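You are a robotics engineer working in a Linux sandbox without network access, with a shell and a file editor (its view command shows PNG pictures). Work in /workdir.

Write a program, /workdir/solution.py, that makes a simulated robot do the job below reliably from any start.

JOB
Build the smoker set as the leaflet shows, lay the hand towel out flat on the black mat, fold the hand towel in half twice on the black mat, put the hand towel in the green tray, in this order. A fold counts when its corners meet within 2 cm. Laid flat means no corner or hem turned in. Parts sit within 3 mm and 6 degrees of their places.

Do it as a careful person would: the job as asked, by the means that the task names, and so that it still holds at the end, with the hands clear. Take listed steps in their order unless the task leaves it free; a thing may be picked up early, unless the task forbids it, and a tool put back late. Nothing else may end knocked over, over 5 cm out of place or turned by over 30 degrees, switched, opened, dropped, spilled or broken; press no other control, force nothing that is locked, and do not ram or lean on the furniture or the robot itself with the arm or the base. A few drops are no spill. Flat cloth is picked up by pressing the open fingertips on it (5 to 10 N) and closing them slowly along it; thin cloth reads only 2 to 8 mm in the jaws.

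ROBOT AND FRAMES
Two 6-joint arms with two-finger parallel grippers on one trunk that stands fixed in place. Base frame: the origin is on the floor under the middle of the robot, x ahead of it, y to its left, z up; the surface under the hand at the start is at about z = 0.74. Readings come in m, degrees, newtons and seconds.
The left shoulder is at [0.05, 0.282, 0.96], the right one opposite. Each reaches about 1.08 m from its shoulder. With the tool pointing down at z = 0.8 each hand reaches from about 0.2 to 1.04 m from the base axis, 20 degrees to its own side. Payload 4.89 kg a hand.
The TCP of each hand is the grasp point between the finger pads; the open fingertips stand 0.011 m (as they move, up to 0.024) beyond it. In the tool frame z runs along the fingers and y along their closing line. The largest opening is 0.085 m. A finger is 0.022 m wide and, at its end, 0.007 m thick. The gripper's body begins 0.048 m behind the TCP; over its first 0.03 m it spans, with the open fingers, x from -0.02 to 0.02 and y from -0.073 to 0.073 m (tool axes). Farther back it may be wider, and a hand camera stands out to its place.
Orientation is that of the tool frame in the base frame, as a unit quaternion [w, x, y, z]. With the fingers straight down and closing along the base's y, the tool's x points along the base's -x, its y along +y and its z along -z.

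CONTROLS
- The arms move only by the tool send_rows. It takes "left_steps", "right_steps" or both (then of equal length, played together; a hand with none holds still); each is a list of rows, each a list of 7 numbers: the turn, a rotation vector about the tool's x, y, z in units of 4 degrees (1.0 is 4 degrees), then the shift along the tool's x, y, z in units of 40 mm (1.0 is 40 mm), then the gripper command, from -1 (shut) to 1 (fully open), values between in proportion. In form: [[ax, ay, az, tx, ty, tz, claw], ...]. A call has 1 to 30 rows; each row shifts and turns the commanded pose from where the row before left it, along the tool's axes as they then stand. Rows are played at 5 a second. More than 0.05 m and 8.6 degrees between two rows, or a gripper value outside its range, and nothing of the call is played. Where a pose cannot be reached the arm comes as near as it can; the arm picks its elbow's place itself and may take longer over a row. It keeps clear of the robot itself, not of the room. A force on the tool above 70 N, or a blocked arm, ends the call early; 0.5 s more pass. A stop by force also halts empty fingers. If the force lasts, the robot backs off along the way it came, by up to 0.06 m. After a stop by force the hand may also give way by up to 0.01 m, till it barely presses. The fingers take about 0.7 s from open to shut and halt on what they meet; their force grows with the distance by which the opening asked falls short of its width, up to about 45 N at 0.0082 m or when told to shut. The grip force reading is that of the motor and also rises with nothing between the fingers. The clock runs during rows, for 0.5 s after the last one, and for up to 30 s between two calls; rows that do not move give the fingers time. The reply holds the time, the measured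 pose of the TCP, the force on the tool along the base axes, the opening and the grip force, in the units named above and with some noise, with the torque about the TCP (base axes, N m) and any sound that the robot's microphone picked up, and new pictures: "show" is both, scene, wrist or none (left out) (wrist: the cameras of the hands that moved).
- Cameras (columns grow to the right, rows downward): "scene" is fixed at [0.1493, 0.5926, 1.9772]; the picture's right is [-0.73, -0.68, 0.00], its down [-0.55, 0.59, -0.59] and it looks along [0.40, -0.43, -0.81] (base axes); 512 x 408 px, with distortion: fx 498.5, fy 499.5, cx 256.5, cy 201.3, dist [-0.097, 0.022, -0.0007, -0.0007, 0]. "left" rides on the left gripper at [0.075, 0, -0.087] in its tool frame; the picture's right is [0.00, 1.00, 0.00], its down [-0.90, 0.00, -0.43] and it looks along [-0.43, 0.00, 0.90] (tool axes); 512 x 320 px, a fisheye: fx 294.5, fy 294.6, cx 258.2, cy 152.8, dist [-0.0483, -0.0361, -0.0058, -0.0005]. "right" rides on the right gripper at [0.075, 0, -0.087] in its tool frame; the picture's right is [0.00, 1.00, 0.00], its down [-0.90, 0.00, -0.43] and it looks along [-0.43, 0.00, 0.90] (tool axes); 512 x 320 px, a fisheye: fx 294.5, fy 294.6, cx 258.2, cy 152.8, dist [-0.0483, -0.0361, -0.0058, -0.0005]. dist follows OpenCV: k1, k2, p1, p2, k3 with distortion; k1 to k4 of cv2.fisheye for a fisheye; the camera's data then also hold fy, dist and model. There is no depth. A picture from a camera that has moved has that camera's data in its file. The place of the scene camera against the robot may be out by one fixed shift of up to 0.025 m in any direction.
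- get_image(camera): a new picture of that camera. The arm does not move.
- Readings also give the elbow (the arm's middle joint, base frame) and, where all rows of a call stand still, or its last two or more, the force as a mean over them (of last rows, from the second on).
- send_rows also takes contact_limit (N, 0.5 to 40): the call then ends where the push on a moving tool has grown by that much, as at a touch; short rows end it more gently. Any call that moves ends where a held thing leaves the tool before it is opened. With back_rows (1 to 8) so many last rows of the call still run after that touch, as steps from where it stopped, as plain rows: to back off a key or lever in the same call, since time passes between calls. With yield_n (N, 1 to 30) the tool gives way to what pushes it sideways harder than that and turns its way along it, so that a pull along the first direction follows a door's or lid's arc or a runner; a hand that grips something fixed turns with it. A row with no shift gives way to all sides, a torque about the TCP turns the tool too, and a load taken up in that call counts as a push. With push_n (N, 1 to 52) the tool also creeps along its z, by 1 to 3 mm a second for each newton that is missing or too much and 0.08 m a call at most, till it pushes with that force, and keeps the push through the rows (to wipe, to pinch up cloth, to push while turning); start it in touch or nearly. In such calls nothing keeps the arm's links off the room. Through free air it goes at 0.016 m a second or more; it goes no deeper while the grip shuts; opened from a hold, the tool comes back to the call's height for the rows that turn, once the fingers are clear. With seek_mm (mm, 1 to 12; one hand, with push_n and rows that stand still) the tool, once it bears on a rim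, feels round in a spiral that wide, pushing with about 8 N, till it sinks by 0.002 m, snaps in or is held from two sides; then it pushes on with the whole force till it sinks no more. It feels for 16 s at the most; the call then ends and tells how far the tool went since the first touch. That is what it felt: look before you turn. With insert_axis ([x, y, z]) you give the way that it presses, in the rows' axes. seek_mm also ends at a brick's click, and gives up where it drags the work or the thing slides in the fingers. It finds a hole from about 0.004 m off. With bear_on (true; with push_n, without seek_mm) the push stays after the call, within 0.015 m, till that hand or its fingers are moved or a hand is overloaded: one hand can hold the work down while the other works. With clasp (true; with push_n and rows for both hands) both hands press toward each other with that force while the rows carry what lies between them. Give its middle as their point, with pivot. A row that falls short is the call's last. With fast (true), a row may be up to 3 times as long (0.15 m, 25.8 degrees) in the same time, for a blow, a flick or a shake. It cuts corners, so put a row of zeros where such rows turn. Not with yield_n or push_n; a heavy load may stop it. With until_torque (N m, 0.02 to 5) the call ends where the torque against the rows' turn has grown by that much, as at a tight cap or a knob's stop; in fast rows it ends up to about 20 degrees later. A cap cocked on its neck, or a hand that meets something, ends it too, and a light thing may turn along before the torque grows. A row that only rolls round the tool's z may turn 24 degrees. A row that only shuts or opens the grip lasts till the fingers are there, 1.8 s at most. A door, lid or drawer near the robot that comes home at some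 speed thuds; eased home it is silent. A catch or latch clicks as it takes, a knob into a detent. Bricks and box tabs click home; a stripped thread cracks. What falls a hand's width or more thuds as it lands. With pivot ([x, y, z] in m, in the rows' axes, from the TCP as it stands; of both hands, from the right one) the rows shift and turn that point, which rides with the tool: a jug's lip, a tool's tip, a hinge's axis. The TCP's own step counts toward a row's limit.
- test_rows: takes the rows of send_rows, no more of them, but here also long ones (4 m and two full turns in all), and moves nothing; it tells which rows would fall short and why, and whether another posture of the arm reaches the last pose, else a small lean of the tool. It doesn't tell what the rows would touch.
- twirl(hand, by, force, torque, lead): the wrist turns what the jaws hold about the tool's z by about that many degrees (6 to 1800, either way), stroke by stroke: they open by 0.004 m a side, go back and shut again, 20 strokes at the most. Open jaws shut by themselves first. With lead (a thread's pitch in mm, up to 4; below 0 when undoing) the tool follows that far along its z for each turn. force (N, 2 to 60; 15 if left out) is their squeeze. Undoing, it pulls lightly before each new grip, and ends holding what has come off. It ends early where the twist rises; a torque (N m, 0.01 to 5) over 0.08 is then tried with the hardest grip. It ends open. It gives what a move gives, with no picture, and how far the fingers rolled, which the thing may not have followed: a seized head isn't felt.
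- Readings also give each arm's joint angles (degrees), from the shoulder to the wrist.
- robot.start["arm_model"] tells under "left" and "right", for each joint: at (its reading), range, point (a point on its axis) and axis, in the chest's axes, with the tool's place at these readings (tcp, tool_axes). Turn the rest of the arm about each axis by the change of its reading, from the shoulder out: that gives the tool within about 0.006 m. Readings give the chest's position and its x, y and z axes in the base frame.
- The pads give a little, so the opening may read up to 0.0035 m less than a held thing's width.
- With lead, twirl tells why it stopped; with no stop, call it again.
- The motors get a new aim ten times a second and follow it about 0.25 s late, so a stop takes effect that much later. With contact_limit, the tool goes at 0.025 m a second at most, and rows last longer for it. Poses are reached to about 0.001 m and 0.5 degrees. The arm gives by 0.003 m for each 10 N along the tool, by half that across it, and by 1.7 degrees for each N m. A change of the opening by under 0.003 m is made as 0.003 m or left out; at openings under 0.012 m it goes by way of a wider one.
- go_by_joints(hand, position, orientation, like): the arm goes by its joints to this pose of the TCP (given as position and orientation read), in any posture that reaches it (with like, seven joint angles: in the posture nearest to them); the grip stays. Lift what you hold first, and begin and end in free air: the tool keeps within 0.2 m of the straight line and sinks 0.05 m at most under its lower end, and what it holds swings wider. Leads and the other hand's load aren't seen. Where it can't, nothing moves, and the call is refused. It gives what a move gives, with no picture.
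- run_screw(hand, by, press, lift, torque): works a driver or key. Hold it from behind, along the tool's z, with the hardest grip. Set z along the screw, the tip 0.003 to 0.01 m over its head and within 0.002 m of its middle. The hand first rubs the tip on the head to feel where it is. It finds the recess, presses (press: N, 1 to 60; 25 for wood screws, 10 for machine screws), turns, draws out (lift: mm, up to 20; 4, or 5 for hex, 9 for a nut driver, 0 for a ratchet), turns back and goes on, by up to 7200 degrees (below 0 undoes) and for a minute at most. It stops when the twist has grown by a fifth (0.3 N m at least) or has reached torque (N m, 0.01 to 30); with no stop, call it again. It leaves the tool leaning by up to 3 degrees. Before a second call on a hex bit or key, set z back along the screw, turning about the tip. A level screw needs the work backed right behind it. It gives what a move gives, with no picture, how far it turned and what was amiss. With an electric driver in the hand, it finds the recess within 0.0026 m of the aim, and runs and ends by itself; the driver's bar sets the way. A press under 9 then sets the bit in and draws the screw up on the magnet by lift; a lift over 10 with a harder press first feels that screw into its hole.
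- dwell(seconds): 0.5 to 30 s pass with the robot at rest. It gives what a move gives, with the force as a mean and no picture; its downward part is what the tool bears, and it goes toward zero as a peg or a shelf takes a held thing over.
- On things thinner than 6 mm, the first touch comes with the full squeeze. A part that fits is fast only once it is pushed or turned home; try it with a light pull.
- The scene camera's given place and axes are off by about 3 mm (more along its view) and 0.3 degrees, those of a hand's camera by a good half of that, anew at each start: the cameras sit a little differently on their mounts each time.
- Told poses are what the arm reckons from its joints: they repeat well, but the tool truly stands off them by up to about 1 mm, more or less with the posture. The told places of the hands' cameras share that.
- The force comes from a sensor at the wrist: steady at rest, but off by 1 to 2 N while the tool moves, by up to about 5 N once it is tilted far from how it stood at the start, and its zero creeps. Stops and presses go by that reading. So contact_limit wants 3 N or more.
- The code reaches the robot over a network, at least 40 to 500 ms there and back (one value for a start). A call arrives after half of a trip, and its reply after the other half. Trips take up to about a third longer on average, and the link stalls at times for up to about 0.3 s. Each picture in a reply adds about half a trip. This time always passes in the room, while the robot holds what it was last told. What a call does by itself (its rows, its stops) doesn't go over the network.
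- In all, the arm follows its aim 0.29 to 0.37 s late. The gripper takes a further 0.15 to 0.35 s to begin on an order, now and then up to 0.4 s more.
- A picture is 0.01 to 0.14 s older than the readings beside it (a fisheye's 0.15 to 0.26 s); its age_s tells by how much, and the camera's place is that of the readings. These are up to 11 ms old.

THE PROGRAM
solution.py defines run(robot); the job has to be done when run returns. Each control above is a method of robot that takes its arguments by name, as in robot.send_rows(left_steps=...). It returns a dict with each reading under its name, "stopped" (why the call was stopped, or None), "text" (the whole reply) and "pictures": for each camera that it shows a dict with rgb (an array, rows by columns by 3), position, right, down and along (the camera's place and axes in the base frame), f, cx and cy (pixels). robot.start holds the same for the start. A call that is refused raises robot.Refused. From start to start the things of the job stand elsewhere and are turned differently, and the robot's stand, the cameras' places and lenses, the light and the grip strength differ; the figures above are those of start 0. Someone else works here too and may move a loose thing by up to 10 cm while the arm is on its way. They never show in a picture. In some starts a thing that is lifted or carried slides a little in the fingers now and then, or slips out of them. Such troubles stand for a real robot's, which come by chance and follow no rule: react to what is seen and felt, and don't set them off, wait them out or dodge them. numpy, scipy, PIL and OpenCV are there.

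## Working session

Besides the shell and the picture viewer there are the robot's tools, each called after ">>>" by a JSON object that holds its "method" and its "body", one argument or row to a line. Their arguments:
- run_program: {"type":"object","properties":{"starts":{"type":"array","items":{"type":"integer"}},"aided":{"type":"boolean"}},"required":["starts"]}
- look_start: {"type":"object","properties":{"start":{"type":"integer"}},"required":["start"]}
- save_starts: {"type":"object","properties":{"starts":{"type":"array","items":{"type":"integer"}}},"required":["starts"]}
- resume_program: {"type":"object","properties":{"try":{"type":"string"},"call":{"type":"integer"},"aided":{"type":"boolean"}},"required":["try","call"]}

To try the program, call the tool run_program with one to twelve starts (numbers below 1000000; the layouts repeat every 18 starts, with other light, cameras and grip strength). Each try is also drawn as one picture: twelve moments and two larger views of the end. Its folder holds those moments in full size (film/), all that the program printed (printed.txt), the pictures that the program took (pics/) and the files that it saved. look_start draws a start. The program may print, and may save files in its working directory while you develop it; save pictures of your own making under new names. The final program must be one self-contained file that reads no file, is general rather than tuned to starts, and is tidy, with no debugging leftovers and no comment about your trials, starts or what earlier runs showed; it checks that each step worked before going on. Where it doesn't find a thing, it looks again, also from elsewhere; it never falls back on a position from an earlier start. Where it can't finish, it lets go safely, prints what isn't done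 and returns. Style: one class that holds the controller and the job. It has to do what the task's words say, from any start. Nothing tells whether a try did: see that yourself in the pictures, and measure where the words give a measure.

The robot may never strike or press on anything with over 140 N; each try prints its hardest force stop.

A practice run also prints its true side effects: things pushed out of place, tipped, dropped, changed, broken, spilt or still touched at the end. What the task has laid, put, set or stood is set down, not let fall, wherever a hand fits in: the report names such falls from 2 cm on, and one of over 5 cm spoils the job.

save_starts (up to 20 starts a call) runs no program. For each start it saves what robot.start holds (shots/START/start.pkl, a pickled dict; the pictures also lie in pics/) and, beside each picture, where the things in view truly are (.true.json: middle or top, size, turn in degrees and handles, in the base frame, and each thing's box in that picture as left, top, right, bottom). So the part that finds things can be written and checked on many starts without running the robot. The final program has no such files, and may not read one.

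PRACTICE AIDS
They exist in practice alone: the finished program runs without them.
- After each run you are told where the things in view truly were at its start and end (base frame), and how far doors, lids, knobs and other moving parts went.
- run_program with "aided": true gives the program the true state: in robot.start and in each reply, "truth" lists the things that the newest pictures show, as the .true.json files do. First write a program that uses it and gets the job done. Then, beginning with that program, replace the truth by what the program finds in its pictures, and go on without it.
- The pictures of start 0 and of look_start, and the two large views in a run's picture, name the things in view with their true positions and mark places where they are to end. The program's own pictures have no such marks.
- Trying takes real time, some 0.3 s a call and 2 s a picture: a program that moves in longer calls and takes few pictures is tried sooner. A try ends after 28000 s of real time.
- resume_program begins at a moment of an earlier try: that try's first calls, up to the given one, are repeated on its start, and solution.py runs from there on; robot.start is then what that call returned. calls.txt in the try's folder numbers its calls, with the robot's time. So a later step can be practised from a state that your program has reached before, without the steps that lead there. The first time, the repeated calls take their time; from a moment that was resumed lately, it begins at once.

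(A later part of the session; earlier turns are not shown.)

```bash
cd /workdir; cat src/30_parts*
```

```text
    # ------------------------------------------------------------------ finding the board and the parts

    def ground(self, name, place):
        """The height of a loose thing's middle: on the board, on the table, on the mat, or half on each."""
        if name in PARTS and "board" in self.places and self.beside(place, "board") < 0:
            return self.top_of("board")[2]
        inside = -(np.abs(self.in_mat_frame(place)) - MAT / 2).max()
        reach = BOARD[0] / 2 if name == "board" else 0.7 * PARTS[name]["radius"]
        if inside < -reach:
            return self.table
        return self.table + MAT_THICKNESS * min(1.0, reach / max(reach - inside, 1e-6))

    def top_of(self, name):
        return self.places[name][:3] + height_of(name) * UP

    def board_overlap(self):
        """The way along the board that leads off the mat, and how far the board must go that way to be clear of it."""
        board = self.places["board"]
        away = heading(self.mat_yaw - 90 + wrap(board[3] - self.mat_yaw + 90, 180))
        outline = board[:2] + rectangle_edges(BOARD, 0, part=1)[:, 0, :2] @ axes(board[3])
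        return away, next(shift for shift in np.arange(0, 0.8, 0.002)
                          if not within(outline + shift * away, self.mat, self.mat_yaw, MAT).any())

    def seat_of(self, name):
        """Where a part's foot belongs, as (x, y, z, yaw); the tin goes to the robot's right, the dish to its left."""
        board = self.places["board"]
        along = {"tin": 1, "dish": -1}.get(name, 0) * RECESS_SPACING
        yaw = wrap(board[3] + 90, 180) - 90
        under = board if PARTS[name]["on"] == "board" else self.seat_of(PARTS[name]["on"])
        return np.array([*(board[:2] + along * heading(yaw)), under[2] + PARTS[name]["seat"], yaw])

    def follow_board(self):
        """Takes the parts that are in their seats to be there, wherever the board now is."""
        for name in self.seated:
            self.places[name] = self.seat_of(name)

    def least_score(self, name):
        """The edge score that shows a thing to be there; the board's recesses show less once they are filled."""
        return 0.19 if name == "board" and self.seated else 0.3

    def find_things(self, pictures, names):
        """Searches the table for the board or loose parts, the most distinct first, and notes those it finds."""
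        grid = plan_grid(self.on_mat(0.06, -0.33), (0.3, 0.47), 0.0015)
        fields = functools.lru_cache(None)(lambda z: self.edge_field(pictures, grid, self.table + z))
        for name in [*names, *(self.seated if "board" in names else ())]:
            self.places.pop(name, None)
        for base, name in itertools.product((0, BOARD_TOP), SEARCH_ORDER):
            if name not in names or name in self.places or (base and "board" not in self.places):
                continue
            edges, period = edges_of(name), {"board": 180, "stone": 90}.get(name, 0)
            yaws = np.arange(0, period, 3.0 if name == "board" else 10.0) if period else [0.0]
            poses = [pose + [0, 0, base, 0]
                     for pose in self.likely_poses(lambda z: fields(round(z + base, 4)), grid, edges, yaws, 16)]
            fits = [self.fit_outline(pictures, edges, pose, (0.001, 0.001, 0, 1.5 * bool(period)), 3, 2) for pose in poses
                    if self.on_table(pose) and abs(self.ground(name, pose) - pose[2]) < 0.005
                    and self.clearance(pose[None, :3], ["board"] if base else []) > 0.008]
            pose, score = max(fits, key=lambda fit: fit[1], default=(None, 0))
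            if score > self.least_score(name) + 0.03:
                self.places[name] = np.array([*pose[:2], self.ground(name, pose), pose[3]])
                if name == "board":
                    self.follow_board()

    def search(self, names):
        """Looks over the parts' side of the table for things that aren't where they were. Returns the pictures."""
        taken = []
        for near, far in ((-0.09, 0.11), (-0.02, 0.18)):
            spots = ((near, -0.04), (near, -0.27), (near, -0.5), (far, -0.5), (far, -0.27), (far - 0.06, -0.06))
            pictures = [self.look({"right": self.view_pose("right", at(self.on_mat(*spot), self.table), 0.36)})[0]
                        for spot in spots]
            self.find_things(pictures, names)
            taken += pictures
            if all(name in self.places for name in names):
                break
        return taken

    def visible_edges(self, name, pictures):
        """The edge samples of a thing that no part hides from any of the cameras."""
        edges, place = edges_of(name), self.places[name]
        points = place[:3] + edges[:, 0] @ turn(UP, place[3]).T
        hidden = np.zeros(len(edges), bool)
        for picture, other in itertools.product(pictures, PARTS.keys() & self.places.keys() - {name}):
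            if (name, other) != ("stone", "glass"):
                rays = points + (picture["position"] - points) * np.linspace(0.01, 0.8, 40)[:, None, None]
                level = (rays[..., 2] > self.places[other][2]) & (rays[..., 2] < self.top_of(other)[2])
                hidden |= (level & (self.beside(rays, other) < 0) & (points[:, 2] < self.top_of(other)[2] - 0.003)).any(0)
        return edges[~hidden] if hidden.mean() < 0.8 else edges

    def measure(self, name, pictures, span=5):
        """Fits a thing closely round the place it is thought to have. True, and the place noted, if it is there."""
        steps = np.array((0.0012, 0.0012, 0, {"board": 0.6, "stone": 3}.get(name, 0)))
        fits = []
        for picture in pictures:
            edges = self.visible_edges(name, [picture])
            place = self.fit_outline([picture], edges, self.places[name], steps, 1, span)[0]
            fits.append(self.fit_outline([picture], edges, place, steps / 2, 3, 2))
        places = np.array([place for place, score in fits if score > self.least_score(name)])
        if not len(places) or np.ptp(places[:, :2], axis=0).max() > 0.006:
            return False
        self.places[name] = places.mean(0)
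        return True

    def look_round(self, name, yaw):
        """Pictures of a part from opposite sides, so that errors in the camera's place cancel."""
        first = self.close_look(self.top_of(name), wrap(yaw, 180) - 180 * np.sign(wrap(yaw, 180) + 1e-6))
        return [first, self.close_look(self.top_of(name), wrap(self.yaw_of(first["tool"][1]) + 180))]

    def calibrate(self):
        """Looks at the board with the wrist turned three ways and corrects the right camera's place on its hand."""
        frames, fits = [], []
        for yaw in (-60, 20, 100):
            picture = self.close_look(self.top_of("board"), yaw, 0.2)
            if not self.measure("board", [picture], 6):
                return False
            frames.append(picture["tool"][1])
            fits.append(self.fit_outline([picture], self.visible_edges("board", [picture]), self.places["board"],
                                         (5e-4, 5e-4, 1e-3, 0.2), 4, 2)[0])
        height = self.places["board"][2]
        system = np.concatenate([np.c_[np.eye(3)[:, :2], -frame] for frame in frames] + [0.05 * np.eye(5)[2:]])
        values = np.concatenate([fit[:3] - height * UP for fit in fits] + [np.zeros(3)])
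        solution = np.linalg.lstsq(system, values, rcond=None)[0]
        if np.abs(system @ solution - values).max() > 0.002:
            return False
        self.mount["right"] += solution[2:]
        self.places["board"] = np.array([*solution[:2], height, np.median([fit[3] for fit in fits])])
        self.follow_board()
        return True

    def locate_board(self):
        """Makes sure of the board's place, searching for it if need be."""
        for _ in range(4):
            if "board" in self.places and self.calibrate():
                return
            self.search(["board", *(name for name in PARTS if name not in self.seated)])
        raise RuntimeError("the slate board was not found")

    def read_tin(self):
        """Looks at the tin's side from all round and notes its turn; its plain red side is its back."""
        place = self.places["tin"]
        radial = heading(np.arange(360.0)).T
        side = at(np.broadcast_to(place[:2] + 0.0207 * radial, (5, 360, 2)), place[2] + np.linspace(0.018, 0.026, 5)[:, None])
        redness, weight = np.zeros((2, 360))
        for yaw in (-120, 0, 120):
            picture = self.close_look(place[:3] + 0.022 * UP, yaw, 0.2, 42)
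            pixels, sight = project(picture, side), picture["position"] - side
            rays = side + sight * np.linspace(0.1, 0.8, 15)[:, None, None, None]
            free = np.all([(self.beside(rays, name) > 0) | (rays[..., 2] > self.top_of(name)[2]) for name in self.seated], (0, 1))
            facing = np.clip((unit(sight)[..., :2] * radial).sum(-1) - 0.1, 0, 1) ** 2
            facing *= free & (sample(picture["clear"], pixels) > 0.99)
            colour = np.log(sample(picture["colour"], pixels) + 4)
            redness += (facing * np.clip((colour[..., 0] - colour[..., 1] - 0.62) / 0.3, -1, 1)).sum(0)
            weight += facing.sum(0)
        plain = ndimage.uniform_filter1d(redness / (weight + 0.02), TIN_PLAIN_SIDE, mode="wrap")
        place[3] = wrap(ndimage.gaussian_filter1d(plain, 3, mode="wrap").argmax() - 90.0)

    # ------------------------------------------------------------------ building the smoker set

    @staticmethod
    def grip_position(name, place, frame):
        """Where the TCP is when the fingers hold a part that stands at a place."""
        part = PARTS[name]
        tips = place[:3] + (part["tips"] + 0.011 * abs(frame[2, 0])) * UP
        return tips - tip_length(part["width"]) * frame[:, 2]

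    def grips_round(self, name, place, lean, gap, skip):
        """For every ten degrees round a part at a place, the tool's axes and the room that they leave."""
        frames = [downward(yaw, lean, yaw) for yaw in place[3] + np.arange(0, 360, 10)]
        rooms = np.full(len(frames), -1.0)
        for index, frame in enumerate(frames):
            position = self.grip_position(name, place, frame)
            if self.reaches("right", position, frame) and self.reaches("right", position + 0.02 * UP, frame):
                room = min(self.hand_clearance(position + rise * UP, frame, gap, skip) for rise in (0, 0.025, 0.05))
                rooms[index] = min(room, 0.02) - abs(self.posture("right", position, frame)[1]) / 100000
        return frames, rooms

    def plan_grip(self, name, goal):
        """The tool's axes for taking a part and for setting it down: with room, turning it right, leaning least."""
        width, ends = PARTS[name]["width"], (self.places[name], goal)
        tower = [] if name in ("tin", "dish") else self.seated
        skips = [[name, "board", *tower] if self.beside(end, "board") < 0 else [name] for end in ends]
        tens = np.arange(0, 360, 10)
        unturned = np.abs(wrap(tens[:, None] - tens, PARTS[name].get("period", 10)))
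        plans = []
        for lean in (0, 6, -6, 12, -12, 18, 24, 30):
            takes, take_rooms = self.grips_round(name, ends[0], lean, min(width + 0.018, OPEN), skips[0])
            leaves, leave_rooms = self.grips_round(name, ends[1], lean, width + 0.012, skips[1])
            if name == "stone":
                take_rooms[tens % 90 > 0] = -1
            room = np.minimum.outer(take_rooms, leave_rooms)
            worth = np.where(room > 0.003, 0.5, 0) + room + 0.1 * np.add.outer(take_rooms, leave_rooms) - unturned / 1000
            pair = np.unravel_index(worth.argmax(), worth.shape)
            plans.append((worth[pair], room[pair], takes[pair[0]], leaves[pair[1]]))
            if room[pair] > 0.003 and unturned[pair] == 0:
                break
        _, room, *frames = max(plans, key=lambda plan: plan[0])
        return frames if room > -0.004 else None

    def take(self, name, frame):
        """Grips a part. Returns its foot and axes in the tool frame, or None."""
        part, place = PARTS[name], self.places[name]
        position, gap = self.grip_position(name, place, frame), min(part["width"] + 0.018, OPEN)
        above = position + (part["height"] - part["tips"] + 0.008) * UP
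        if not self.travel({"right": (*self.within_reach("right", above, frame), gap)}, above[2] - self.table + 0.01, rests=2):
            return None
        there = self.measure(name, [self.snap("right")], 3) and np.linalg.norm(self.places[name][:2] - place[:2]) < 0.003
        self.places[name] = place
        if not there:
            return None
        if self.move({"right": (position, frame)}, step=0.005, contact_limit=5):
            self.move({"right": (position, frame, 0.0), "rows": 4}, {"rows": 4})
        if not self.holds(name):
            self.move({"right": (None, None, gap), "rows": 3}, {"rows": 4}, {"right": (above + 0.02 * UP,)}, step=0.015)
            return None
        position, frame = self.pose("right")
        del self.places[name]
        return frame.T @ (place[:3] - position) * [1, 0, 1], frame.T @ turn(UP, self.yaw_of(frame))

    def holds(self, name):
        return self.gap["right"] == 0 and abs(self.opening("right") - PARTS[name]["width"]) < 0.0045

    @staticmethod
    def holding(grip, point, yaw):
        """The right hand's pose with the foot of what it holds at a point."""
        foot, upright = grip
        frame = turn(UP, yaw) @ upright.T
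        return point[:3] - frame @ foot, frame

    def carry(self, name, grip, place, yaw):
        """Takes a held part to above a place, as low over all things as it may be if it slides in the fingers."""
        part, (foot, upright) = PARTS[name], grip
        headroom = max(0.012, part["height"] - part["tips"] + 0.004)
        rings = [circle_edges(part["radius"] * size, 0.008 - headroom, count=12)[:, 0] for size in (0.4, 1)]
        self.load = foot + np.concatenate(rings) @ upright.T
        start, held = self.pose("right")
        goal, frame = self.holding(grip, at(place, self.table + headroom), yaw)
        start = (at(start, goal[2]), held, 0.0)
        way = [start] + self.waypoints([{"right": (goal, frame)}], 0.015, {"right": start})["right"]
        rises = [next((rise for rise in np.arange(0, 0.25, 0.004)
                       if self.hand_clearance(position + rise * UP, frame, part["width"]) > 0.0079), 0.25)
                 for position, frame, _ in way]
        self.load = self.load[:0]
        levels = ndimage.maximum_filter1d(rises, 5)
        levels[0] = max(levels[0], self.pose("right")[0][2] + 0.012 - goal[2])
        legs = [{"right": self.within_reach("right", position + level * UP, frame)} for (position, frame, _), level in zip(way, levels)]
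        return (self.move({**legs[0], "step": 0.008}, {"rows": 1}, *legs[1:], {"rows": 2}, step=0.02)
                and self.holds(name))

    def slide_of(self, name, grip):
        """How far the camera shows a held part to have slid down between the fingers."""
        picture = self.snap("right")
        (position, frame), (foot, upright) = picture["tool"], grip
        slides = np.arange(-0.002, PARTS[name]["height"] - PARTS[name]["tips"], 0.0005)
        feet = position + (foot - slides[:, None] * upright[:, 2]) @ frame.T
        places = feet[:, None] + np.linspace(-0.002, 0.002, 9)[:, None] * frame[:, 0]
        scores = self.edge_score([picture], edges_of(name), places, frame @ upright).max(1)
        self.note("SLIDE", name, slides[scores.argmax()] * 1000, scores.max(), scores[slides < 0.002].max())
        return slides[scores.argmax()] if scores.max() > max(0.3, scores[slides < 0.002].max() + 0.12) else 0.0

    def lower(self, name, grip, place, yaw, rim):
        """Lowers a held part past a rim of some height until it stands at a place. True if it got down there."""
        asides, shorts = [np.zeros(2)] + [0.0013 * heading(angle) for angle in range(0, 360, 90)], []
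        for aside in asides:
            high, low = ({"right": self.holding(grip, place[:3] + at(aside, rise), yaw)} for rise in (rim + 0.004, -0.005))
            if self.move(high, {"rows": 1}, step=0.005, contact_limit=4):
                self.move(low, step=0.002, contact_limit=4)
            if not self.holds(name):
                return False
            position, frame = self.pose("right")
            short = (position + frame @ grip[0])[2] - place[2]
            self.note("DEPTH", name, aside, short * 1000, rim * 1000, self.state["right_wrist_force"], self.state["right_wrist_torque"])
            if short < 0.003 or short - self.slide_of(name, grip) < 0.003:
                return True
            self.move({"right": (position + 0.004 * UP,)})
            shorts.append(short)
            if len(shorts) == 5:
                deepest = 90 * np.argmin(shorts[1:])
                asides += [0.0026 * heading(deepest + swing) for swing in (0, 50, -50)]
        return False

    def lower_stone(self, grip, place, yaw):
        """Lowers the stone as deep into the glass as the fingers fit. True if it got there."""
        position, frame = self.holding(grip, place[:3] + STONE_DROP * UP, yaw)
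        self.move({"right": (position + 0.05 * UP, frame)}, {"rows": 1}, {"right": (position, frame)}, step=0.004, contact_limit=4)
        return self.pose("right")[0][2] < position[2] + 0.004

    def release(self, name, deep=False):
        """Opens the fingers a little and draws them up off a part; deep in the glass they narrow again first."""
        part = PARTS[name]
        gap, (position, frame) = part["width"] + (0.0045 if deep else 0.013), self.pose("right")
        for rise in np.arange(0, 0.01, 0.002):
            self.move({"right": (position + rise * UP,)}, {"right": (None, None, gap)}, {"rows": 5})
            if self.opening("right") < gap - 0.002:
                self.move({"rows": 4, "right": ()})
            if deep:
                self.move({"right": (None, None, 0.019)}, {"rows": 5})
            if not deep or self.opening("right") < 0.022:
                break
        rise = 0.045 if deep else part["height"] - part["tips"] + 0.012
        self.move({"right": self.within_reach("right", position + rise * UP, frame)}, step=0.008)

    def set_down(self, name, grip, place, yaw):
        """Stands a held part at a free place and lets it go."""
        if self.holds(name) and self.carry(name, grip, place, yaw):
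            self.lower(name, grip, place, yaw, 0.0)
        if self.holds(name):
            self.places[name] = place
        self.release(name)

    def set_in(self, name, grip, origin, yaw):
        """Sets a held part in its seat or, failing that, back where it came from. True if it went to its seat."""
        origin_yaw, seat = self.yaw_of(self.pose("right")[1]), self.seat_of(name)
        rim = self.top_of("basket" if name == "lid" else PARTS[name]["on"])[2] - seat[2]
        arrived = self.carry(name, grip, seat, yaw)
        board = self.places["board"]
        if arrived and self.measure("board", [self.snap("right")], 3):
            moved = self.places["board"] - board
            if np.linalg.norm(moved[:2]) < 0.0025 and abs(moved[3]) < 1.5:
                self.places["board"] = board
                if self.lower_stone(grip, seat, yaw) if name == "stone" else self.lower(name, grip, seat, yaw, rim):
                    self.places[name] = seat
                    self.release(name, name == "stone")
                    return True
        self.set_down(name, grip, origin, origin_yaw)
        return False

    def sits_right(self, name, tolerance):
        """Looks at a part in its seat from two sides. True if it is there and in the middle of its seat."""
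        pictures = self.look_round("glass" if name == "stone" else name, self.places["board"][3])
        if name in ("coaster", "tin", "dish"):
            self.measure("board", pictures, 2)
        if not self.measure(name, pictures, 6):
            del self.places[name]
            return False
        error = self.places[name] - self.seat_of(name)
        self.note("SITS", name, error[:3] * 1000, wrap(error[3], PARTS[name].get("period", 1)))
        return name == "stone" or np.linalg.norm(error[:2]) < tolerance

    def note(self, *_):
        pass

    def locate_part(self, name, goal):
        """Makes sure of a loose part's place, searching for it and standing it up if need be."""
        pictures = []
        for _ in range(9):
            if name in self.places:
                frames = self.plan_grip(name, goal)
                if self.measure(name, self.look_round(name, self.yaw_of(frames[0]) if frames else 0.0)):
                    return
                del self.places[name]
            if pictures and name in PROFILES and self.stand_up(name, pictures):
                pictures = []
            else:
                pictures = self.search([other for other in PARTS if other not in self.seated])
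        raise RuntimeError(f"the {name} was not found standing on the table")

    def pick_up(self, name, goal):
        """Grips a part so that it can be set down at a goal. Returns the grip or None, and the hand's yaw there."""
        frames = self.plan_grip(name, goal)
        if frames is None:
            raise RuntimeError(f"there is no room to handle the {name}")
        return self.take(name, frames[0]), self.yaw_of(frames[1])

    def place_part(self, name):
        """Finds a part, takes it and sets it in its place, until it is seen to sit there."""
        known = False
        for attempt in range(8):
            if not known:
                self.locate_part(name, self.seat_of(name))
                if name == "tin" and self.places[name][2] != self.seat_of(name)[2]:
                    self.read_tin()
            origin = self.places[name]
            grip, yaw = self.pick_up(name, self.seat_of(name))
            known = grip is not None and self.set_in(name, grip, origin, yaw)
            if grip is not None and not known:
                self.locate_board()
                known = name not in self.places
                self.places.setdefault(name, self.seat_of(name))
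            if known and self.sits_right(name, 0.0022 + 0.0001 * attempt):
                self.seated.append(name)
                return
            known = known and name in self.places
        raise RuntimeError(f"the {name} could not be set in its place")

    def free_place(self, name, near, room):
        """A level place for a part, near a point, with some room round it, and out of the board's way off the mat."""
        away, overlap = self.board_overlap()
        spots = plan_grid(self.on_mat(0, -0.22), (0.14, 0.34), 0.02, self.mat_yaw).reshape(-1, 2)
        spots = spots[within(spots, self.mat, self.mat_yaw, MAT, -0.04) | ~within(spots, self.mat, self.mat_yaw, MAT, 0.04)]

        def worth(spot):
            free = min(self.clearance(at([spot], self.table), [name]), self.beside(spot - overlap * away, "board"))
            return min(free, room) - 0.1 * np.linalg.norm(spot - near[:2])

        spot = max(spots, key=worth)
        return np.array([*spot, self.ground(name, spot), 0.0])

    def move_aside(self, name):
        goal = self.free_place(name, self.places[name], 0.07)
        self.locate_part(name, goal)
        grip, yaw = self.pick_up(name, goal)
        if grip is not None:
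            self.set_down(name, grip, goal, yaw)
        self.locate_part(name, goal)

    def clear_mat(self):
        """Pushes the board off the mat, if it lies on it, with the fingertips against its end; parts make way first."""
        for _ in range(10):
            board, (away, distance) = self.places["board"], self.board_overlap()
            if distance < 0.005:
                return
            frame, gap = downward(bearing(away)), 0.05
            start = at(board[:2] - away * (BOARD[0] / 2 + 0.021), self.table + 0.006 + tip_length(gap))
            moving = np.concatenate([start + hand_points(gap) @ frame.T,
                                     at(board[:2] + rectangle_edges(BOARD, 0, part=1)[:, 0, :2] @ axes(board[3]), self.table)])
            swept = moving + np.linspace(0, distance + 0.014, 12)[:, None, None] * at(away, 0)
            in_the_way = [name for name in PARTS if name in self.places and name not in self.seated
                          and np.any((self.beside(swept, name) < 0.01) & (swept[..., 2] < self.top_of(name)[2] + 0.01))]
            if in_the_way:
                self.move_aside(in_the_way[0])
                continue
            self.travel({"right": (start + 0.04 * UP, frame, gap)}, 0.2)
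            if self.move({"right": (start,)}, step=0.005, contact_limit=5):
                self.move({"right": (start + at(away, 0) * (distance + 0.014),)}, step=0.004, contact_limit=20)
            end = self.pose("right")[0]
            self.move({"right": (end - at(away, 0) * 0.012,)}, {"right": (end + at(-0.012 * away, 0.04),)}, step=0.012)
            board[:2] += away * max(0, (end - start)[:2] @ away - 0.01)
            board[2] = self.ground("board", board)
            self.follow_board()
            self.locate_board()
        raise RuntimeError("the board could not be moved off the mat")

    def build_smoker(self):
        self.rest("left")
        self.locate_board()
        self.clear_mat()
        for name in PARTS:
            self.place_part(name)
        self.clear_mat()
```

```bash
cd /workdir; cat src/35_fallen* src/90_tail*
```

```text
    # ------------------------------------------------------------------ standing a fallen part up

    def without_known(self, picture):
        """A picture with the parts whose places are known, and the edges of the board and the mat, left out."""
        clear = picture["clear"].copy()
        outlines = [(rectangle_edges(MAT, MAT_THICKNESS, 20), (*self.mat, self.table, self.mat_yaw))]
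        for name, place in self.places.items():
            if name in PARTS:
                ends = [circle_edges(PARTS[name]["radius"] + 0.002, z, place[:2])[:, 0] for z in (place[2], self.top_of(name)[2])]
                cv2.fillConvexPoly(clear, cv2.convexHull(project(picture, np.concatenate(ends)).astype(np.int32)), 0)
            elif name == "board":
                outlines += [(edges_of(name), place), (rectangle_edges(BOARD, 0), place)]
        for edges, place in outlines:
            dashes = place[:3] + (edges[:, :1] + edges[:, 1:2] * [[-0.009], [0.009]]) @ turn(UP, place[3]).T
            cv2.polylines(clear, list(project(picture, dashes).astype(np.int32)), False, 0, 5)
        return {**picture, "clear": clear}

    def odd_spots(self, pictures, count):
        """The plan places where the pictures show the most edges of all directions, against the grain of mat and table."""
        grid = plan_grid(self.on_mat(0.06, -0.31), (0.28, 0.45), 0.002, self.mat_yaw)
        free = self.on_table(grid, 0.01) & (self.behind_stands(grid) < -0.01)
        views = []
        for picture in pictures:
            field = self.edge_field([picture], grid, self.table + 0.015) * free
            busy = ndimage.gaussian_filter(np.abs(field), 7) - np.abs(ndimage.gaussian_filter(field, 7))
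            shown = ndimage.gaussian_filter(self.rectify(picture, grid, self.table + 0.015)[1] * 1.0, 7)
            views.append(np.ma.array(busy, mask=shown < 0.5))
        busy, over_mat = np.ma.median(np.ma.stack(views), 0).filled(0), within(grid, self.mat, self.mat_yaw, MAT)
        busy -= np.where(over_mat, np.median(busy[free & over_mat]), np.median(busy[free & ~over_mat]))
        peaks = np.argwhere(free & (busy == ndimage.maximum_filter(busy, 15)))
        return grid[tuple(peaks[np.argsort(-busy[tuple(peaks.T)])[:count]].T)]

    def fit_fallen(self, name, pictures, spot, tilts, bearings, step):
        """Fits a fallen part round a spot. Returns the best fit's score, spot, tilt and the bearing of its top."""
        fits = []
        for tilt, toward in itertools.product(tilts, bearings):
            if tilt == 180 and toward != bearings[0]:
                continue
            frame = turn(UP, toward) @ turn([0, 1, 0], tilt)
            foot = resting_foot(name, at(spot, self.ground(name, spot)), frame[:, 2])
            views = [([picture], outline_from(name, (picture["position"] - foot) @ frame)) for picture in pictures]
            found, score = self.climb(lambda feet: np.mean([self.edge_score(*view, feet, frame) for view in views], 0),
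                                      foot, (step, step, 0), 2, 6)
            fits.append((score, spot + (found - foot)[:2], tilt, toward))
        return max(fits, key=lambda fit: fit[0])

    def find_fallen(self, name, pictures):
        """Finds a part that lies on its side or upside down. Returns the middle of its foot and its axis, or None."""
        tilts, step, fits = RESTING_TILTS[name], PARTS[name]["radius"] / 8, []
        pictures = [self.without_known(picture) for picture in pictures]
        for rank, spot in enumerate(self.odd_spots(pictures, 16)):
            point = at(spot, self.table)
            seeing = [picture for picture in pictures if self.rectify(picture, plan_grid(spot, 0.02, 0.004), self.table)[1].mean() > 0.5]
            seeing.sort(key=lambda picture: np.linalg.norm(picture["position"] - point))
            if seeing:
                score, spot, *_ = self.fit_fallen(name, seeing[:3], spot, tilts, range(0, 360, 20), step)
                fits.append((score - 0.01 * rank, spot))
        self.note("FALLEN?", name, [(fit[0], *fit[1], *fit[2:]) for fit in sorted(fits, key=lambda fit: -fit[0])[:4]])
        for _, spot in sorted(fits, key=lambda fit: -fit[0])[:5]:
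            close = [self.without_known(self.close_look(at(spot, self.table + 0.03), yaw, 0.19)) for yaw in (-110, 0, 110)]
            _, spot, tilt, toward = self.fit_fallen(name, close, spot, tilts, range(0, 360, 12), 0.002)
            score, spot, tilt, toward = self.fit_fallen(name, close, spot, [tilt], range(toward - 9, toward + 10, 3), 0.0007)
            self.note("FALLEN", name, score, spot * 1000, tilt, toward)
            if score > 0.27:
                axis = turn(UP, toward) @ turn([0, 1, 0], tilt) @ UP
                return resting_foot(name, at(spot, self.ground(name, spot)), axis), axis
        return None

    def has_room(self, position, frame, width, floor):
        """Whether the right hand, shut to a width or opened from it, and its arm are clear of all things at a pose."""
        if (position + hand_points(width) @ frame.T)[:, 2].min() < floor + 0.0025:
            return False
        wrist = self.arm_balls("right", position, frame)[18:45, :3]
        return (self.reaches("right", position, frame) and self.reaches("right", position + 0.06 * UP, frame)
                and wrist[:, 2].min() > floor + 0.08 and self.clearance(wrist) > 0.07
                and self.hand_clearance(position, frame, min(width + 0.02, OPEN)) > 0.002)

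    def plan_righting(self, name, foot, axis, place, aim):
        """The width at which to grip a fallen part, and the poses for taking it and setting it down at a place.

        The hand swings about the fingers' closing line, so that the part's tilt comes as near an aim as there is room for.
        """
        heights = np.arange(0.0005, PARTS[name]["height"], 0.001)
        heights = heights[radius_at(name, heights) > radius_at(name, heights).max() - 0.003]
        width, core = 2 * radius_at(name, heights).mean(), foot + np.outer(heights, axis)
        floor, tip, plans = self.ground(name, core.mean(0)), tip_length(width), []
        yaws = bearing(axis) + np.arange(0, 360, 180 if abs(axis[2]) < 0.99 else 30)
        for yaw, lean, aside, depth in itertools.product(yaws, range(-60, 41, 10), (0, -0.006, 0.006), (0.01, 0.006, 0.003, 0)):
            frame = downward(yaw, lean, yaw)
            position = core.mean(0) - frame @ (aside, 0, tip - depth)
            across, _, along = ((core - position) @ frame).T
            hold = min(12, np.count_nonzero((np.abs(across) < 0.0105) & (along < tip - 0.001)))
            if hold >= 4 and self.has_room(position, frame, width, floor):
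                for last in range(-60, 41, 5):
                    tilt = np.degrees(np.arccos(np.clip((downward(yaw, last, yaw) @ frame.T @ axis)[2], -1, 1)))
                    miss = min(20 * PARTS[name]["height"] * abs(tilt - aim), 45 + abs(last - lean))
                    plans.append((miss - 1.5 * hold + 100 * (abs(aside) - depth), position, frame, last))
        for _, position, frame, last in sorted(plans, key=lambda plan: plan[0]):
            for yaw in sorted(range(-165, 180, 30), key=lambda yaw: abs(abs(yaw) - 90)):
                leave = downward(yaw, last, yaw)
                goal = resting_foot(name, place[:3], leave @ frame.T @ axis) + leave @ frame.T @ (position - foot)
                if self.has_room(goal, leave, width, place[2]):
                    return width, (position, frame), (goal, leave)
        raise RuntimeError(f"there is no room to take the fallen {name}")

    def turn_over(self, name, foot, axis, aim):
        """Takes a part that lies with its axis some way and sets it down on the mat, as near a tilt as can be."""
        place = self.free_place(name, self.on_mat(-0.02, -0.03), 0.14)
        width, (position, frame), (goal, leave) = self.plan_righting(name, foot, axis, place, aim)
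        self.note("RIGHTING", name, width * 1000, self.yaw_of(frame), np.degrees(np.arcsin(frame[2, 0])), self.yaw_of(leave), np.degrees(np.arcsin(leave[2, 0])), place, (leave @ frame.T @ axis))
        gap = min(width + 0.02, OPEN)
        if (self.travel({"right": (position + 0.06 * UP, frame, gap)}, 0.2)
                and self.move({"right": (position, frame)}, step=0.005, contact_limit=5)):
            self.move({"right": (position, frame, 0.0), "rows": 4}, {"rows": 4})
        if self.gap["right"] == 0 and abs(self.opening("right") - width) < 0.007:
            self.move({"right": (position + 0.03 * UP,)}, step=0.008)
            if self.travel({"right": (goal + 0.025 * UP, leave)}, 0.14, 0.02):
                self.places[name] = place
        self.let_go_of_load("right", gap)

    def stand_up(self, name, pictures):
        """Turns a fallen part upright, or from upside down onto its side. False if none is found."""
        fallen = self.find_fallen(name, pictures)
        if fallen is not None:
            self.turn_over(name, *fallen, 90 if fallen[1][2] < -0.9 else 0)
        return fallen is not None

    def let_go_of_load(self, hand, gap):
        """Lowers what a hand holds until it rests, opens the fingers and draws them up."""
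        position, frame = self.pose(hand)
        if self.gap[hand] == 0 and self.opening(hand) > 0.0012:
            height = (position + hand_points(self.opening(hand)) @ frame.T)[:, 2].min() - self.table
            self.move({hand: (position - height * UP,)}, step=0.003, contact_limit=4)
        self.move({hand: (None, None, gap), "rows": 4}, {"rows": 6}, {hand: (self.pose(hand)[0] + 0.07 * UP,)}, step=0.01)

def run(robot):
    Job(robot).run()
```

```bash
cd /workdir; sed -n 1,300p src/40_towel.py
```

```text
    # ------------------------------------------------------------------ finding the towel

    def find_towel(self, pictures, height=0.006):
        """The towel as seen from above: its outline, area, centre and whether all of it was in view."""
        pitch = 0.0015
        grid = plan_grid(self.on_mat(0.05, 0.13), (0.33, 0.45), pitch, self.mat_yaw)
        pale, shown = self.pale_things(pictures, grid, self.table + height)
        pale &= self.on_table(grid) & (self.behind_stands(grid) < -0.004)
        mask = cv2.morphologyEx(pale.astype(np.uint8), cv2.MORPH_OPEN, disc(1))
        mask = cv2.morphologyEx(mask, cv2.MORPH_CLOSE, disc(3))
        contours = cv2.findContours(mask, cv2.RETR_EXTERNAL, cv2.CHAIN_APPROX_NONE)[0]
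        blobs = [(contour, cv2.drawContours(np.zeros_like(mask), [contour], 0, 1, -1) > 0)
                 for contour in contours if cv2.contourArea(contour) * pitch ** 2 > 0.004]
        if not blobs:
            return None
        contour, body = max(blobs, key=lambda blob: (shown[blob[1]] ** 3).sum())
        columns, rows = contour[:, 0].T
        outline = ndimage.gaussian_filter1d(grid[rows, columns], 1.0, axis=0, mode="wrap")
        length = np.r_[0, np.cumsum(np.linalg.norm(np.diff(outline, axis=0), axis=1))]
        outline = np.stack([np.interp(np.arange(0, length[-1], 0.002), length, c) for c in outline.T], -1)
        if cv2.contourArea(outline.astype(np.float32), oriented=True) < 0:
            outline = outline[::-1]
        hidden = cv2.dilate((shown == 0).astype(np.uint8), disc(3))[rows, columns]
        return {"outline": outline, "area": body.sum() * pitch ** 2, "centre": grid[body].mean(0),
                "body": grid[::4, ::4][body[::4, ::4]], "whole": hidden.mean() < 0.01}

    def look_at_towel(self, centre, height=0.006):
        """Looks at the towel from two sides, and again from elsewhere while it is not all in view."""
        search = [self.on_mat(*spot) for spot in ((0, 0), (-0.05, 0.3), (0.15, 0.33), (-0.05, -0.15))]
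        towel = None
        for _ in range(6):
            beside = at(heading(self.mat_yaw + 90) * 0.07, 0)
            target = at(centre, self.table)
            views = {hand: self.view_pose(hand, target + SIDE[hand] * beside, 0.44, self.mat_yaw - 90 * SIDE[hand])
                     for hand in HANDS}
            if all(frame[2, 2] < -0.9 for _, frame, _ in views.values()):
                pictures = self.look(views)
            else:
                hand = min(HANDS, key=lambda name: views[name][1][2, 2])
                self.rest(OTHER[hand])
                poses = [self.view_pose(hand, target + side * beside, 0.46, self.mat_yaw - 30 * side) for side in (1, -1)]
                pictures = [self.look({hand: pose})[0] for pose in poses]
            towel = self.find_towel(pictures, height)
            if towel is not None and towel["whole"]:
                break
            if towel is None and not search:
                break
            centre = search.pop(0) if towel is None else towel["centre"]
        if towel is None:
            raise RuntimeError("the towel was not found")
        return towel

    @staticmethod
    def towel_tips(outline):
        """The points of an outline: each with its place, its inward direction and how like a true corner it is."""
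        ahead, behind = unit(np.roll(outline, -7, 0) - outline), unit(outline - np.roll(outline, 7, 0))
        bend = np.degrees(np.arctan2(behind[:, 0] * ahead[:, 1] - behind[:, 1] * ahead[:, 0], (behind * ahead).sum(1)))
        tips = []
        for index in np.flatnonzero((bend > 28) & (bend == ndimage.maximum_filter1d(bend, 17, mode="wrap"))):
            sides, middles, ragged = [], [], 0.0
            for sign in (-1, 1):
                run = outline[(index + sign * np.arange(3, 19)) % len(outline)]
                _, spread, directions = np.linalg.svd(run - run.mean(0))
                sides.append(directions[0] * np.sign(directions[0] @ (run[-1] - run[0])))
                middles.append(run.mean(0))
                ragged += spread[1] / np.sqrt(len(run))
            angle = np.degrees(np.arccos(np.clip(sides[0] @ sides[1], -1, 1)))
            lengths = np.linalg.lstsq(np.array([sides[0], -sides[1]]).T, middles[1] - middles[0], rcond=None)[0]
            blunt = np.linalg.norm(middles[0] + sides[0] * lengths[0] - outline[index])
            square = np.exp(-0.5 * ((angle - 90) / (12 if angle > 90 else 25)) ** 2)
            crisp = np.exp(-0.5 * (max(blunt - 0.003, 0) / 0.003) ** 2 - 0.5 * (max(ragged - 0.0008, 0) / 0.0015) ** 2)
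            tips.append({"at": outline[index], "inward": unit(sides[0] + sides[1]), "corner": square * crisp})
        return tips

    def towel_rectangle(self, towel):
        """The rectangle that fits the towel best: centre, yaw (nearest the mat's), size, and the worst misfit."""
        outline = towel["outline"]
        centre, _, yaw = cv2.minAreaRect((outline * 1000).astype(np.float32))
        yaw = self.mat_yaw + wrap(yaw - self.mat_yaw, 90)
        size = np.ptp(outline @ axes(yaw).T, axis=0)

        def misfit(values):
            return (np.abs((outline - values[:2]) @ axes(values[2]).T) - values[3:] / 2).max(1)

        fit = least_squares(misfit, [*np.array(centre) / 1000, yaw, *size], loss="soft_l1", f_scale=0.002,
                            x_scale=[1, 1, 400, 1, 1]).x
        corners = fit[:2] + (np.array([(1, 1), (1, -1), (-1, -1), (-1, 1)]) * fit[3:] / 2) @ axes(fit[2])
        missing = np.linalg.norm(outline[:, None] - corners, axis=-1).min(0)
        return {"centre": fit[:2], "yaw": fit[2], "size": fit[3:], "misfit": np.abs(misfit(fit)).max(),
                "corner_gap": missing.max()}

    @staticmethod
    def lies_flat(shape, slack=0.004):
        """Whether a fitted towel has its full size, straight hems and all four corners out."""
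        return max(np.abs(shape["size"] - TOWEL).max(), shape["misfit"] + 0.001, shape["corner_gap"]) < 0.006 + slack

    def corner_points(self, picture, corner, own, height):
        """From straight above, the top layer's corner and the two outermost tips of a pile; None if the top is creased."""
        local = plan_grid([0.045, 0.045], 0.07, 0.0005)
        colour, seen = self.rectify(picture, corner + local @ own, self.table + height)
        light, _, green = self.tints(colour)
        inner = seen & (local.min(-1) > 0.015) & (local.max(-1) < 0.065)
        cloth = seen & (light > np.median(light[inner]) - 0.8) & (green < 0.3) if inner.any() else inner
        labels = ndimage.label(cv2.morphologyEx(cloth.astype(np.uint8), cv2.MORPH_OPEN, disc(2)))[0]
        if np.count_nonzero(labels[inner]) < 4000:
            return None
        cloth = labels == np.bincount(labels[inner])[1:].argmax() + 1
        rough = 1.0 - cloth
        for axis, blur, window in ((0, (1, 4), (9, 1)), (1, (4, 1), (1, 9))):
            slope = np.abs(np.gradient(ndimage.gaussian_filter(np.log(colour + 12).mean(-1), blur), axis=axis))
            ridge = ndimage.white_tophat(slope, window) * (slope == ndimage.maximum_filter1d(slope, 5, axis))
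            rough = np.maximum(rough, np.clip(ridge / (0.004 + 1.5 * np.percentile(slope[inner], 75)) - 1, 0, 1))
        rough = ndimage.maximum_filter(rough, 3) * ndimage.minimum_filter(seen, 21)
        patch = plan_grid([0, 0], 0.04, 0.0005)
        distance = np.linalg.norm(patch, axis=-1)
        wedge = ((patch.min(-1) >= 0.1 * patch.max(-1)) & (distance < 0.04)) / (0.002 + distance)
        smooth = cloth & (cv2.filter2D(rough, -1, wedge / wedge.sum(), borderType=cv2.BORDER_CONSTANT) < 0.025)
        top = local.reshape(-1, 2)[np.where(smooth, local.sum(-1), 1).argmin()]
        creases = ndimage.label((rough > 0.5) & (local > top + 0.015).all(-1), np.ones((3, 3)))[0]
        if not smooth.any() or np.bincount(creases.ravel())[1:].max(initial=0) > 350:
            return None
        tips = [local[cloth][(local[cloth] @ heading(angle)).argmin()] for angle in (22, 68)]
        return corner + (np.array([top, *tips]) + [(0.0005, 0.0), (0.0012, -0.0005), (0.0005, 0.0007)]) @ own

    def look_at_corner(self, shape, side, height):
        """The corner points at the near end of the towel's left (1) or right (-1) side, seen two ways round; or None."""
        own = axes(shape["yaw"]) * [[1], [-side]]
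        corner = shape["centre"] - shape["size"] / 2 @ own
        target = at(corner + 0.008 * own.sum(0), self.table + height)
        self.rest("right")
        first = 90 if self.yaw_of(self.pose("left")[1]) > self.mat_yaw else -90
        found = [self.corner_points(self.close_look(target, self.mat_yaw + yaw, 0.17, 16.5, "left", -16.5), corner, own, height)
                 for yaw in (first, -first)]
        found = [points for points in found if points is not None]
        if not found:
            return None
        points, insets = np.mean(found, 0), [top - tip for top, _, tip in found]
        if np.linalg.norm(insets[0] - insets[-1]) > 0.006:
            points[0] = points[2] + max(insets, key=np.linalg.norm)
        return points

    def on_the_mat(self, towel, margin=0.0):
        return within(towel["outline"], self.mat, self.mat_yaw, MAT, margin).all()

    # ------------------------------------------------------------------ handling cloth

    def pinch_pose(self, hand, hem, inward, bite, camera_side):
        """A pose with a fingertip on the table on either side of a hem, and the position that it shuts to; or None."""
        depth, spare, creep, dip = bite
        point, gap = hem + inward * (depth - spare) / 2, depth + spare
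        yaw = bearing(inward) - 90
        if -heading(yaw) @ camera_side < 0:
            yaw += 180
        options = itertools.product((0, 15, -15, 30, -30, 45, -45), range(-36, 37, 4), (0, 180), {dip, 0})
        for swing, lean, flip, dipped in sorted(options, key=lambda o: abs(o[0]) + abs(o[1]) + o[2] / 3 - o[3]):
            frame = downward(yaw + swing + flip, lean, yaw + swing)
            inner = np.sign(frame[:2, 1] @ inward) * frame[:, 1]
            still = at(point, self.table + MAT_THICKNESS + 0.011 * abs(frame[2, 0])) + creep * gap / 2 * inner
            fingertips = point + np.outer([-1, 1], frame[:2, 1]) * (gap / 2 + 0.004)
            dipping = turn(np.cross(frame[:, 2], inner), dipped)
            frame, inner = dipping @ frame, dipping @ inner
            position = still - creep * gap / 2 * inner - tip_length(gap) * frame[:, 2]
            shut = still - tip_length(0) * frame[:, 2]
            if (self.reaches(hand, position + 0.03 * UP, frame) and self.reaches(hand, shut + 0.02 * UP, frame)
                    and self.on_table(fingertips, 0.004).all() and self.hand_clearance(position, frame, gap) > 0.004
                    and self.hand_clearance(shut, frame, 0.0) > 0.004):
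                return position, frame, gap, shut
        return None

    @staticmethod
    def half_shut(pose, part, offset):
        """A pinch part of the way from open to shut, its fingertips keeping their level."""
        position, frame, gap, shut = pose
        length = (1 - part) * tip_length(gap) + part * tip_length(0) - tip_length((1 - part) * gap)
        return offset + (1 - part) * position + part * shut + length * frame[:, 2], frame, (1 - part) * gap

    def pinch(self, poses, thickness=0.008):
        """Presses the open fingertips on the cloth and shuts them. Returns the hands that hold it."""
        self.rest(*(hand for hand in HANDS if hand not in poses))
        above = {hand: self.within_reach(hand, p + 0.08 * UP, f) + (g,) for hand, (p, f, g, _) in poses.items()}
        near, down = ({hand: (p + rise * UP, f) for hand, (p, f, _, _) in poses.items()} for rise in (thickness + 0.02, thickness))
        if not self.approach(above, 0.2) or not self.move(near, {**down, "step": 0.01}):
            return []
        count = int(max(8, *(gap / 0.006 for _, _, gap, _ in poses.values())))
        shutting = [{hand: self.half_shut(pose, part, self.pose(hand)[0] - pose[0]) for hand, pose in poses.items()}
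                    for part in np.arange(1, count + 1) / count]
        self.move({**{hand: () for hand in poses}, "rows": 3}, *shutting, {"rows": 2}, push_n=7)
        self.move({**{hand: (self.pose(hand)[0] + 0.015 * UP,) for hand in poses}, "step": 0.008})
        return [hand for hand in poses if self.holds_cloth(hand)]

    def holds_cloth(self, hand):
        return self.gap[hand] == 0 and self.opening(hand) > 0.0012

    def cloth_pose(self, hand, point, height, frame):
        """The pose with the shut fingertips at a height over a point of the mat."""
        return self.within_reach(hand, at(point, self.table + MAT_THICKNESS + height), frame, tip_length(0.005))

    def cloth_poses(self, spots, lean, toward):
        """Poses for hands at {hand: (point, height, yaw)}, leaning as far as asked while the arms stay well apart."""
        for part in np.linspace(1, 0, 15):
            poses = {hand: self.cloth_pose(hand, point, height, downward(yaw, part * lean, toward))
                     for hand, (point, height, yaw) in spots.items()}
            if self.arms_apart(poses) > 0.05:
                break
        return poses

    def fingertips(self, hand):
        position, frame = self.pose(hand)
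        return position + tip_length(0.005) * frame[:, 2]

    def let_go(self, hands, away=np.zeros(2), gap=0.035):
        """Opens the fingers a little, the lower one staying in place, and draws them off upward and in a direction."""
        opened, off, clear = {}, {}, {}
        for hand in hands:
            position, frame = self.pose(hand)
            position = position + frame[:, 1] * np.clip(3 * frame[2, 1], -1, 1) * gap / 2
            tips = position + tip_length(gap) * frame[:, 2]
            opened[hand] = (position, None, gap)
            off[hand] = self.within_reach(hand, position + at(0.025 * away, 0.028), frame)
            clear[hand] = self.within_reach(hand, tips + at(0.035 * away, 0.08), downward(self.yaw_of(frame)), tip_length(gap))
        opening = ({**opened, "rows": 4}, {"rows": 3})
        if not self.move(*opening, {**off, "step": 0.008}, clear, step=0.02):
            self.move({hand: (None, None, gap) for hand in hands}, {"rows": 6}, clear, step=0.012)

    def set_cloth_down(self, hands):
        """Lowers whatever cloth the hands hold and lets it go."""
        holding = [hand for hand in hands if self.holds_cloth(hand)]
        if holding:
            self.move({hand: self.cloth_pose(hand, self.fingertips(hand), 0.03, self.pose(hand)[1]) for hand in holding},
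                      step=0.025)
        self.let_go(hands)

    # ------------------------------------------------------------------ laying the towel out

    def take_a_corner(self, towel, pull, hand, misses, least_inset=0.0):
        """Pinches the towel's most corner-like tip in about a direction. Returns the way into the cloth, or None."""
        def worth(tip):
            missed = sum(np.linalg.norm(tip["at"] - point) < 0.03 for point in misses)
            return tip["corner"] - 1.2 * (tip["inward"] @ pull) - 0.6 * missed + self.random.normal(0, 0.15)

        bite = (min(0.036 + 0.01 * len(misses), 0.06), 0.009, 0.0, 0)
        tips = sorted(self.towel_tips(towel["outline"]), key=worth, reverse=True)
        for inset, tip in itertools.product(least_inset + np.array([0, 0.015, 0.035]), tips):
            pose = self.pinch_pose(hand, tip["at"] + inset * tip["inward"], tip["inward"], bite, heading(180 - 30 * SIDE[hand]))
            if pose is not None:
                if self.pinch({hand: pose}, 0.016):
                    return tip["inward"]
                misses.append(tip["at"])
                self.let_go([hand])
                return None
        raise RuntimeError("no point of the towel can be taken hold of")

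    def drag_towel(self, towel, misses):
        """Pulls the towel by a tip across the middle of the mat. Returns where it should then lie."""
        pull = unit(self.on_mat(0.03, 0) - towel["centre"] + self.random.normal(0, 0.01, 2))
        end = self.on_mat(*np.clip(self.in_mat_frame(self.mat + 0.16 * pull) + [0.02, 0], -0.14, [0.11, 0.15]))
        hand = min(HANDS, key=lambda name: max(np.linalg.norm(p - self.shoulder(name)[:2]) for p in (towel["centre"], end)))
        inward = self.take_a_corner(towel, pull, hand, misses)
        if inward is None:
            return towel["centre"]
        held = self.pose(hand)[1]
        yaw = self.yaw_of(held) + np.clip(wrap(bearing(-pull) - bearing(inward)), -45, 45)
        frame = downward(np.clip(yaw, -130, 130))
        self.move({hand: self.cloth_pose(hand, self.fingertips(hand), 0.05, held)},
                  {hand: self.cloth_pose(hand, end - 0.03 * pull, 0.05, frame)},
                  {hand: self.cloth_pose(hand, end, 0.01, frame)}, step=0.03)
        self.let_go([hand], pull / 2)
        return end - 0.17 * pull

    def trail_towel(self):
        """Lets the towel hang by the left hand alone and lays it out along the mat's diagonal."""
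        way = heading(self.mat_yaw + 45)
        held = self.pose("left")[1]
        yaw = self.mat_yaw + (-45 if abs(wrap(self.yaw_of(held) - self.mat_yaw + 45)) < 150 else 135)
        path = ((0.22, 0.39, 0), (0.2, 0.34, 5), (0.14, 0.3, 10), (0.0, 0.16, 20), (-0.13, 0.03, 25), (-0.16, 0.012, 25))
        first, *legs = (self.cloth_poses({"left": (self.mat + along * way, height, yaw)}, lean, bearing(way))
                        for along, height, lean in path)
        lift = {"left": self.cloth_pose("left", self.fingertips("left"), 0.39, held)}
        if self.move(lift, first, {"rows": 3}, *legs, step=0.028):
            self.let_go(["left"], -way, 0.02)
        else:
            self.set_cloth_down(["left"])

    def lifting(self, tips):
        """Legs that lift the towel from {hand: fingertips} and bring the edge between them across the mat."""
        middle, line = (tips["left"] + tips["right"])[:2] / 2, (tips["left"] - tips["right"])[:2]
        width, swing = np.linalg.norm(line) - 0.01, wrap(bearing(line) - self.mat_yaw - 90)
        legs = []
        for part, height in ((0.0, 0.1), (0.33, 0.24), (0.67, 0.3)):
            centre = middle + (self.mat - middle) * min(1, 0.25 + 1.5 * part)
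            yaw = self.mat_yaw + swing * (1 - part)
            legs.append({hand: self.cloth_pose(hand, centre + SIDE[hand] * width / 2 * heading(yaw + 90), height,
                                               downward(yaw - 90 * SIDE[hand])) for hand in HANDS})
        return legs + [self.held_edge(0.03, 0.32, width)]

    def pair_poses(self, left, right, normal):
        """Pinch poses for two tips of the towel from which both hands can lift it; or None."""
        poses = {}
        for hand, tip, other in (("left", left, right), ("right", right, left)):
            across = normal if normal @ tip["inward"] > 0.5 else tip["inward"]
```

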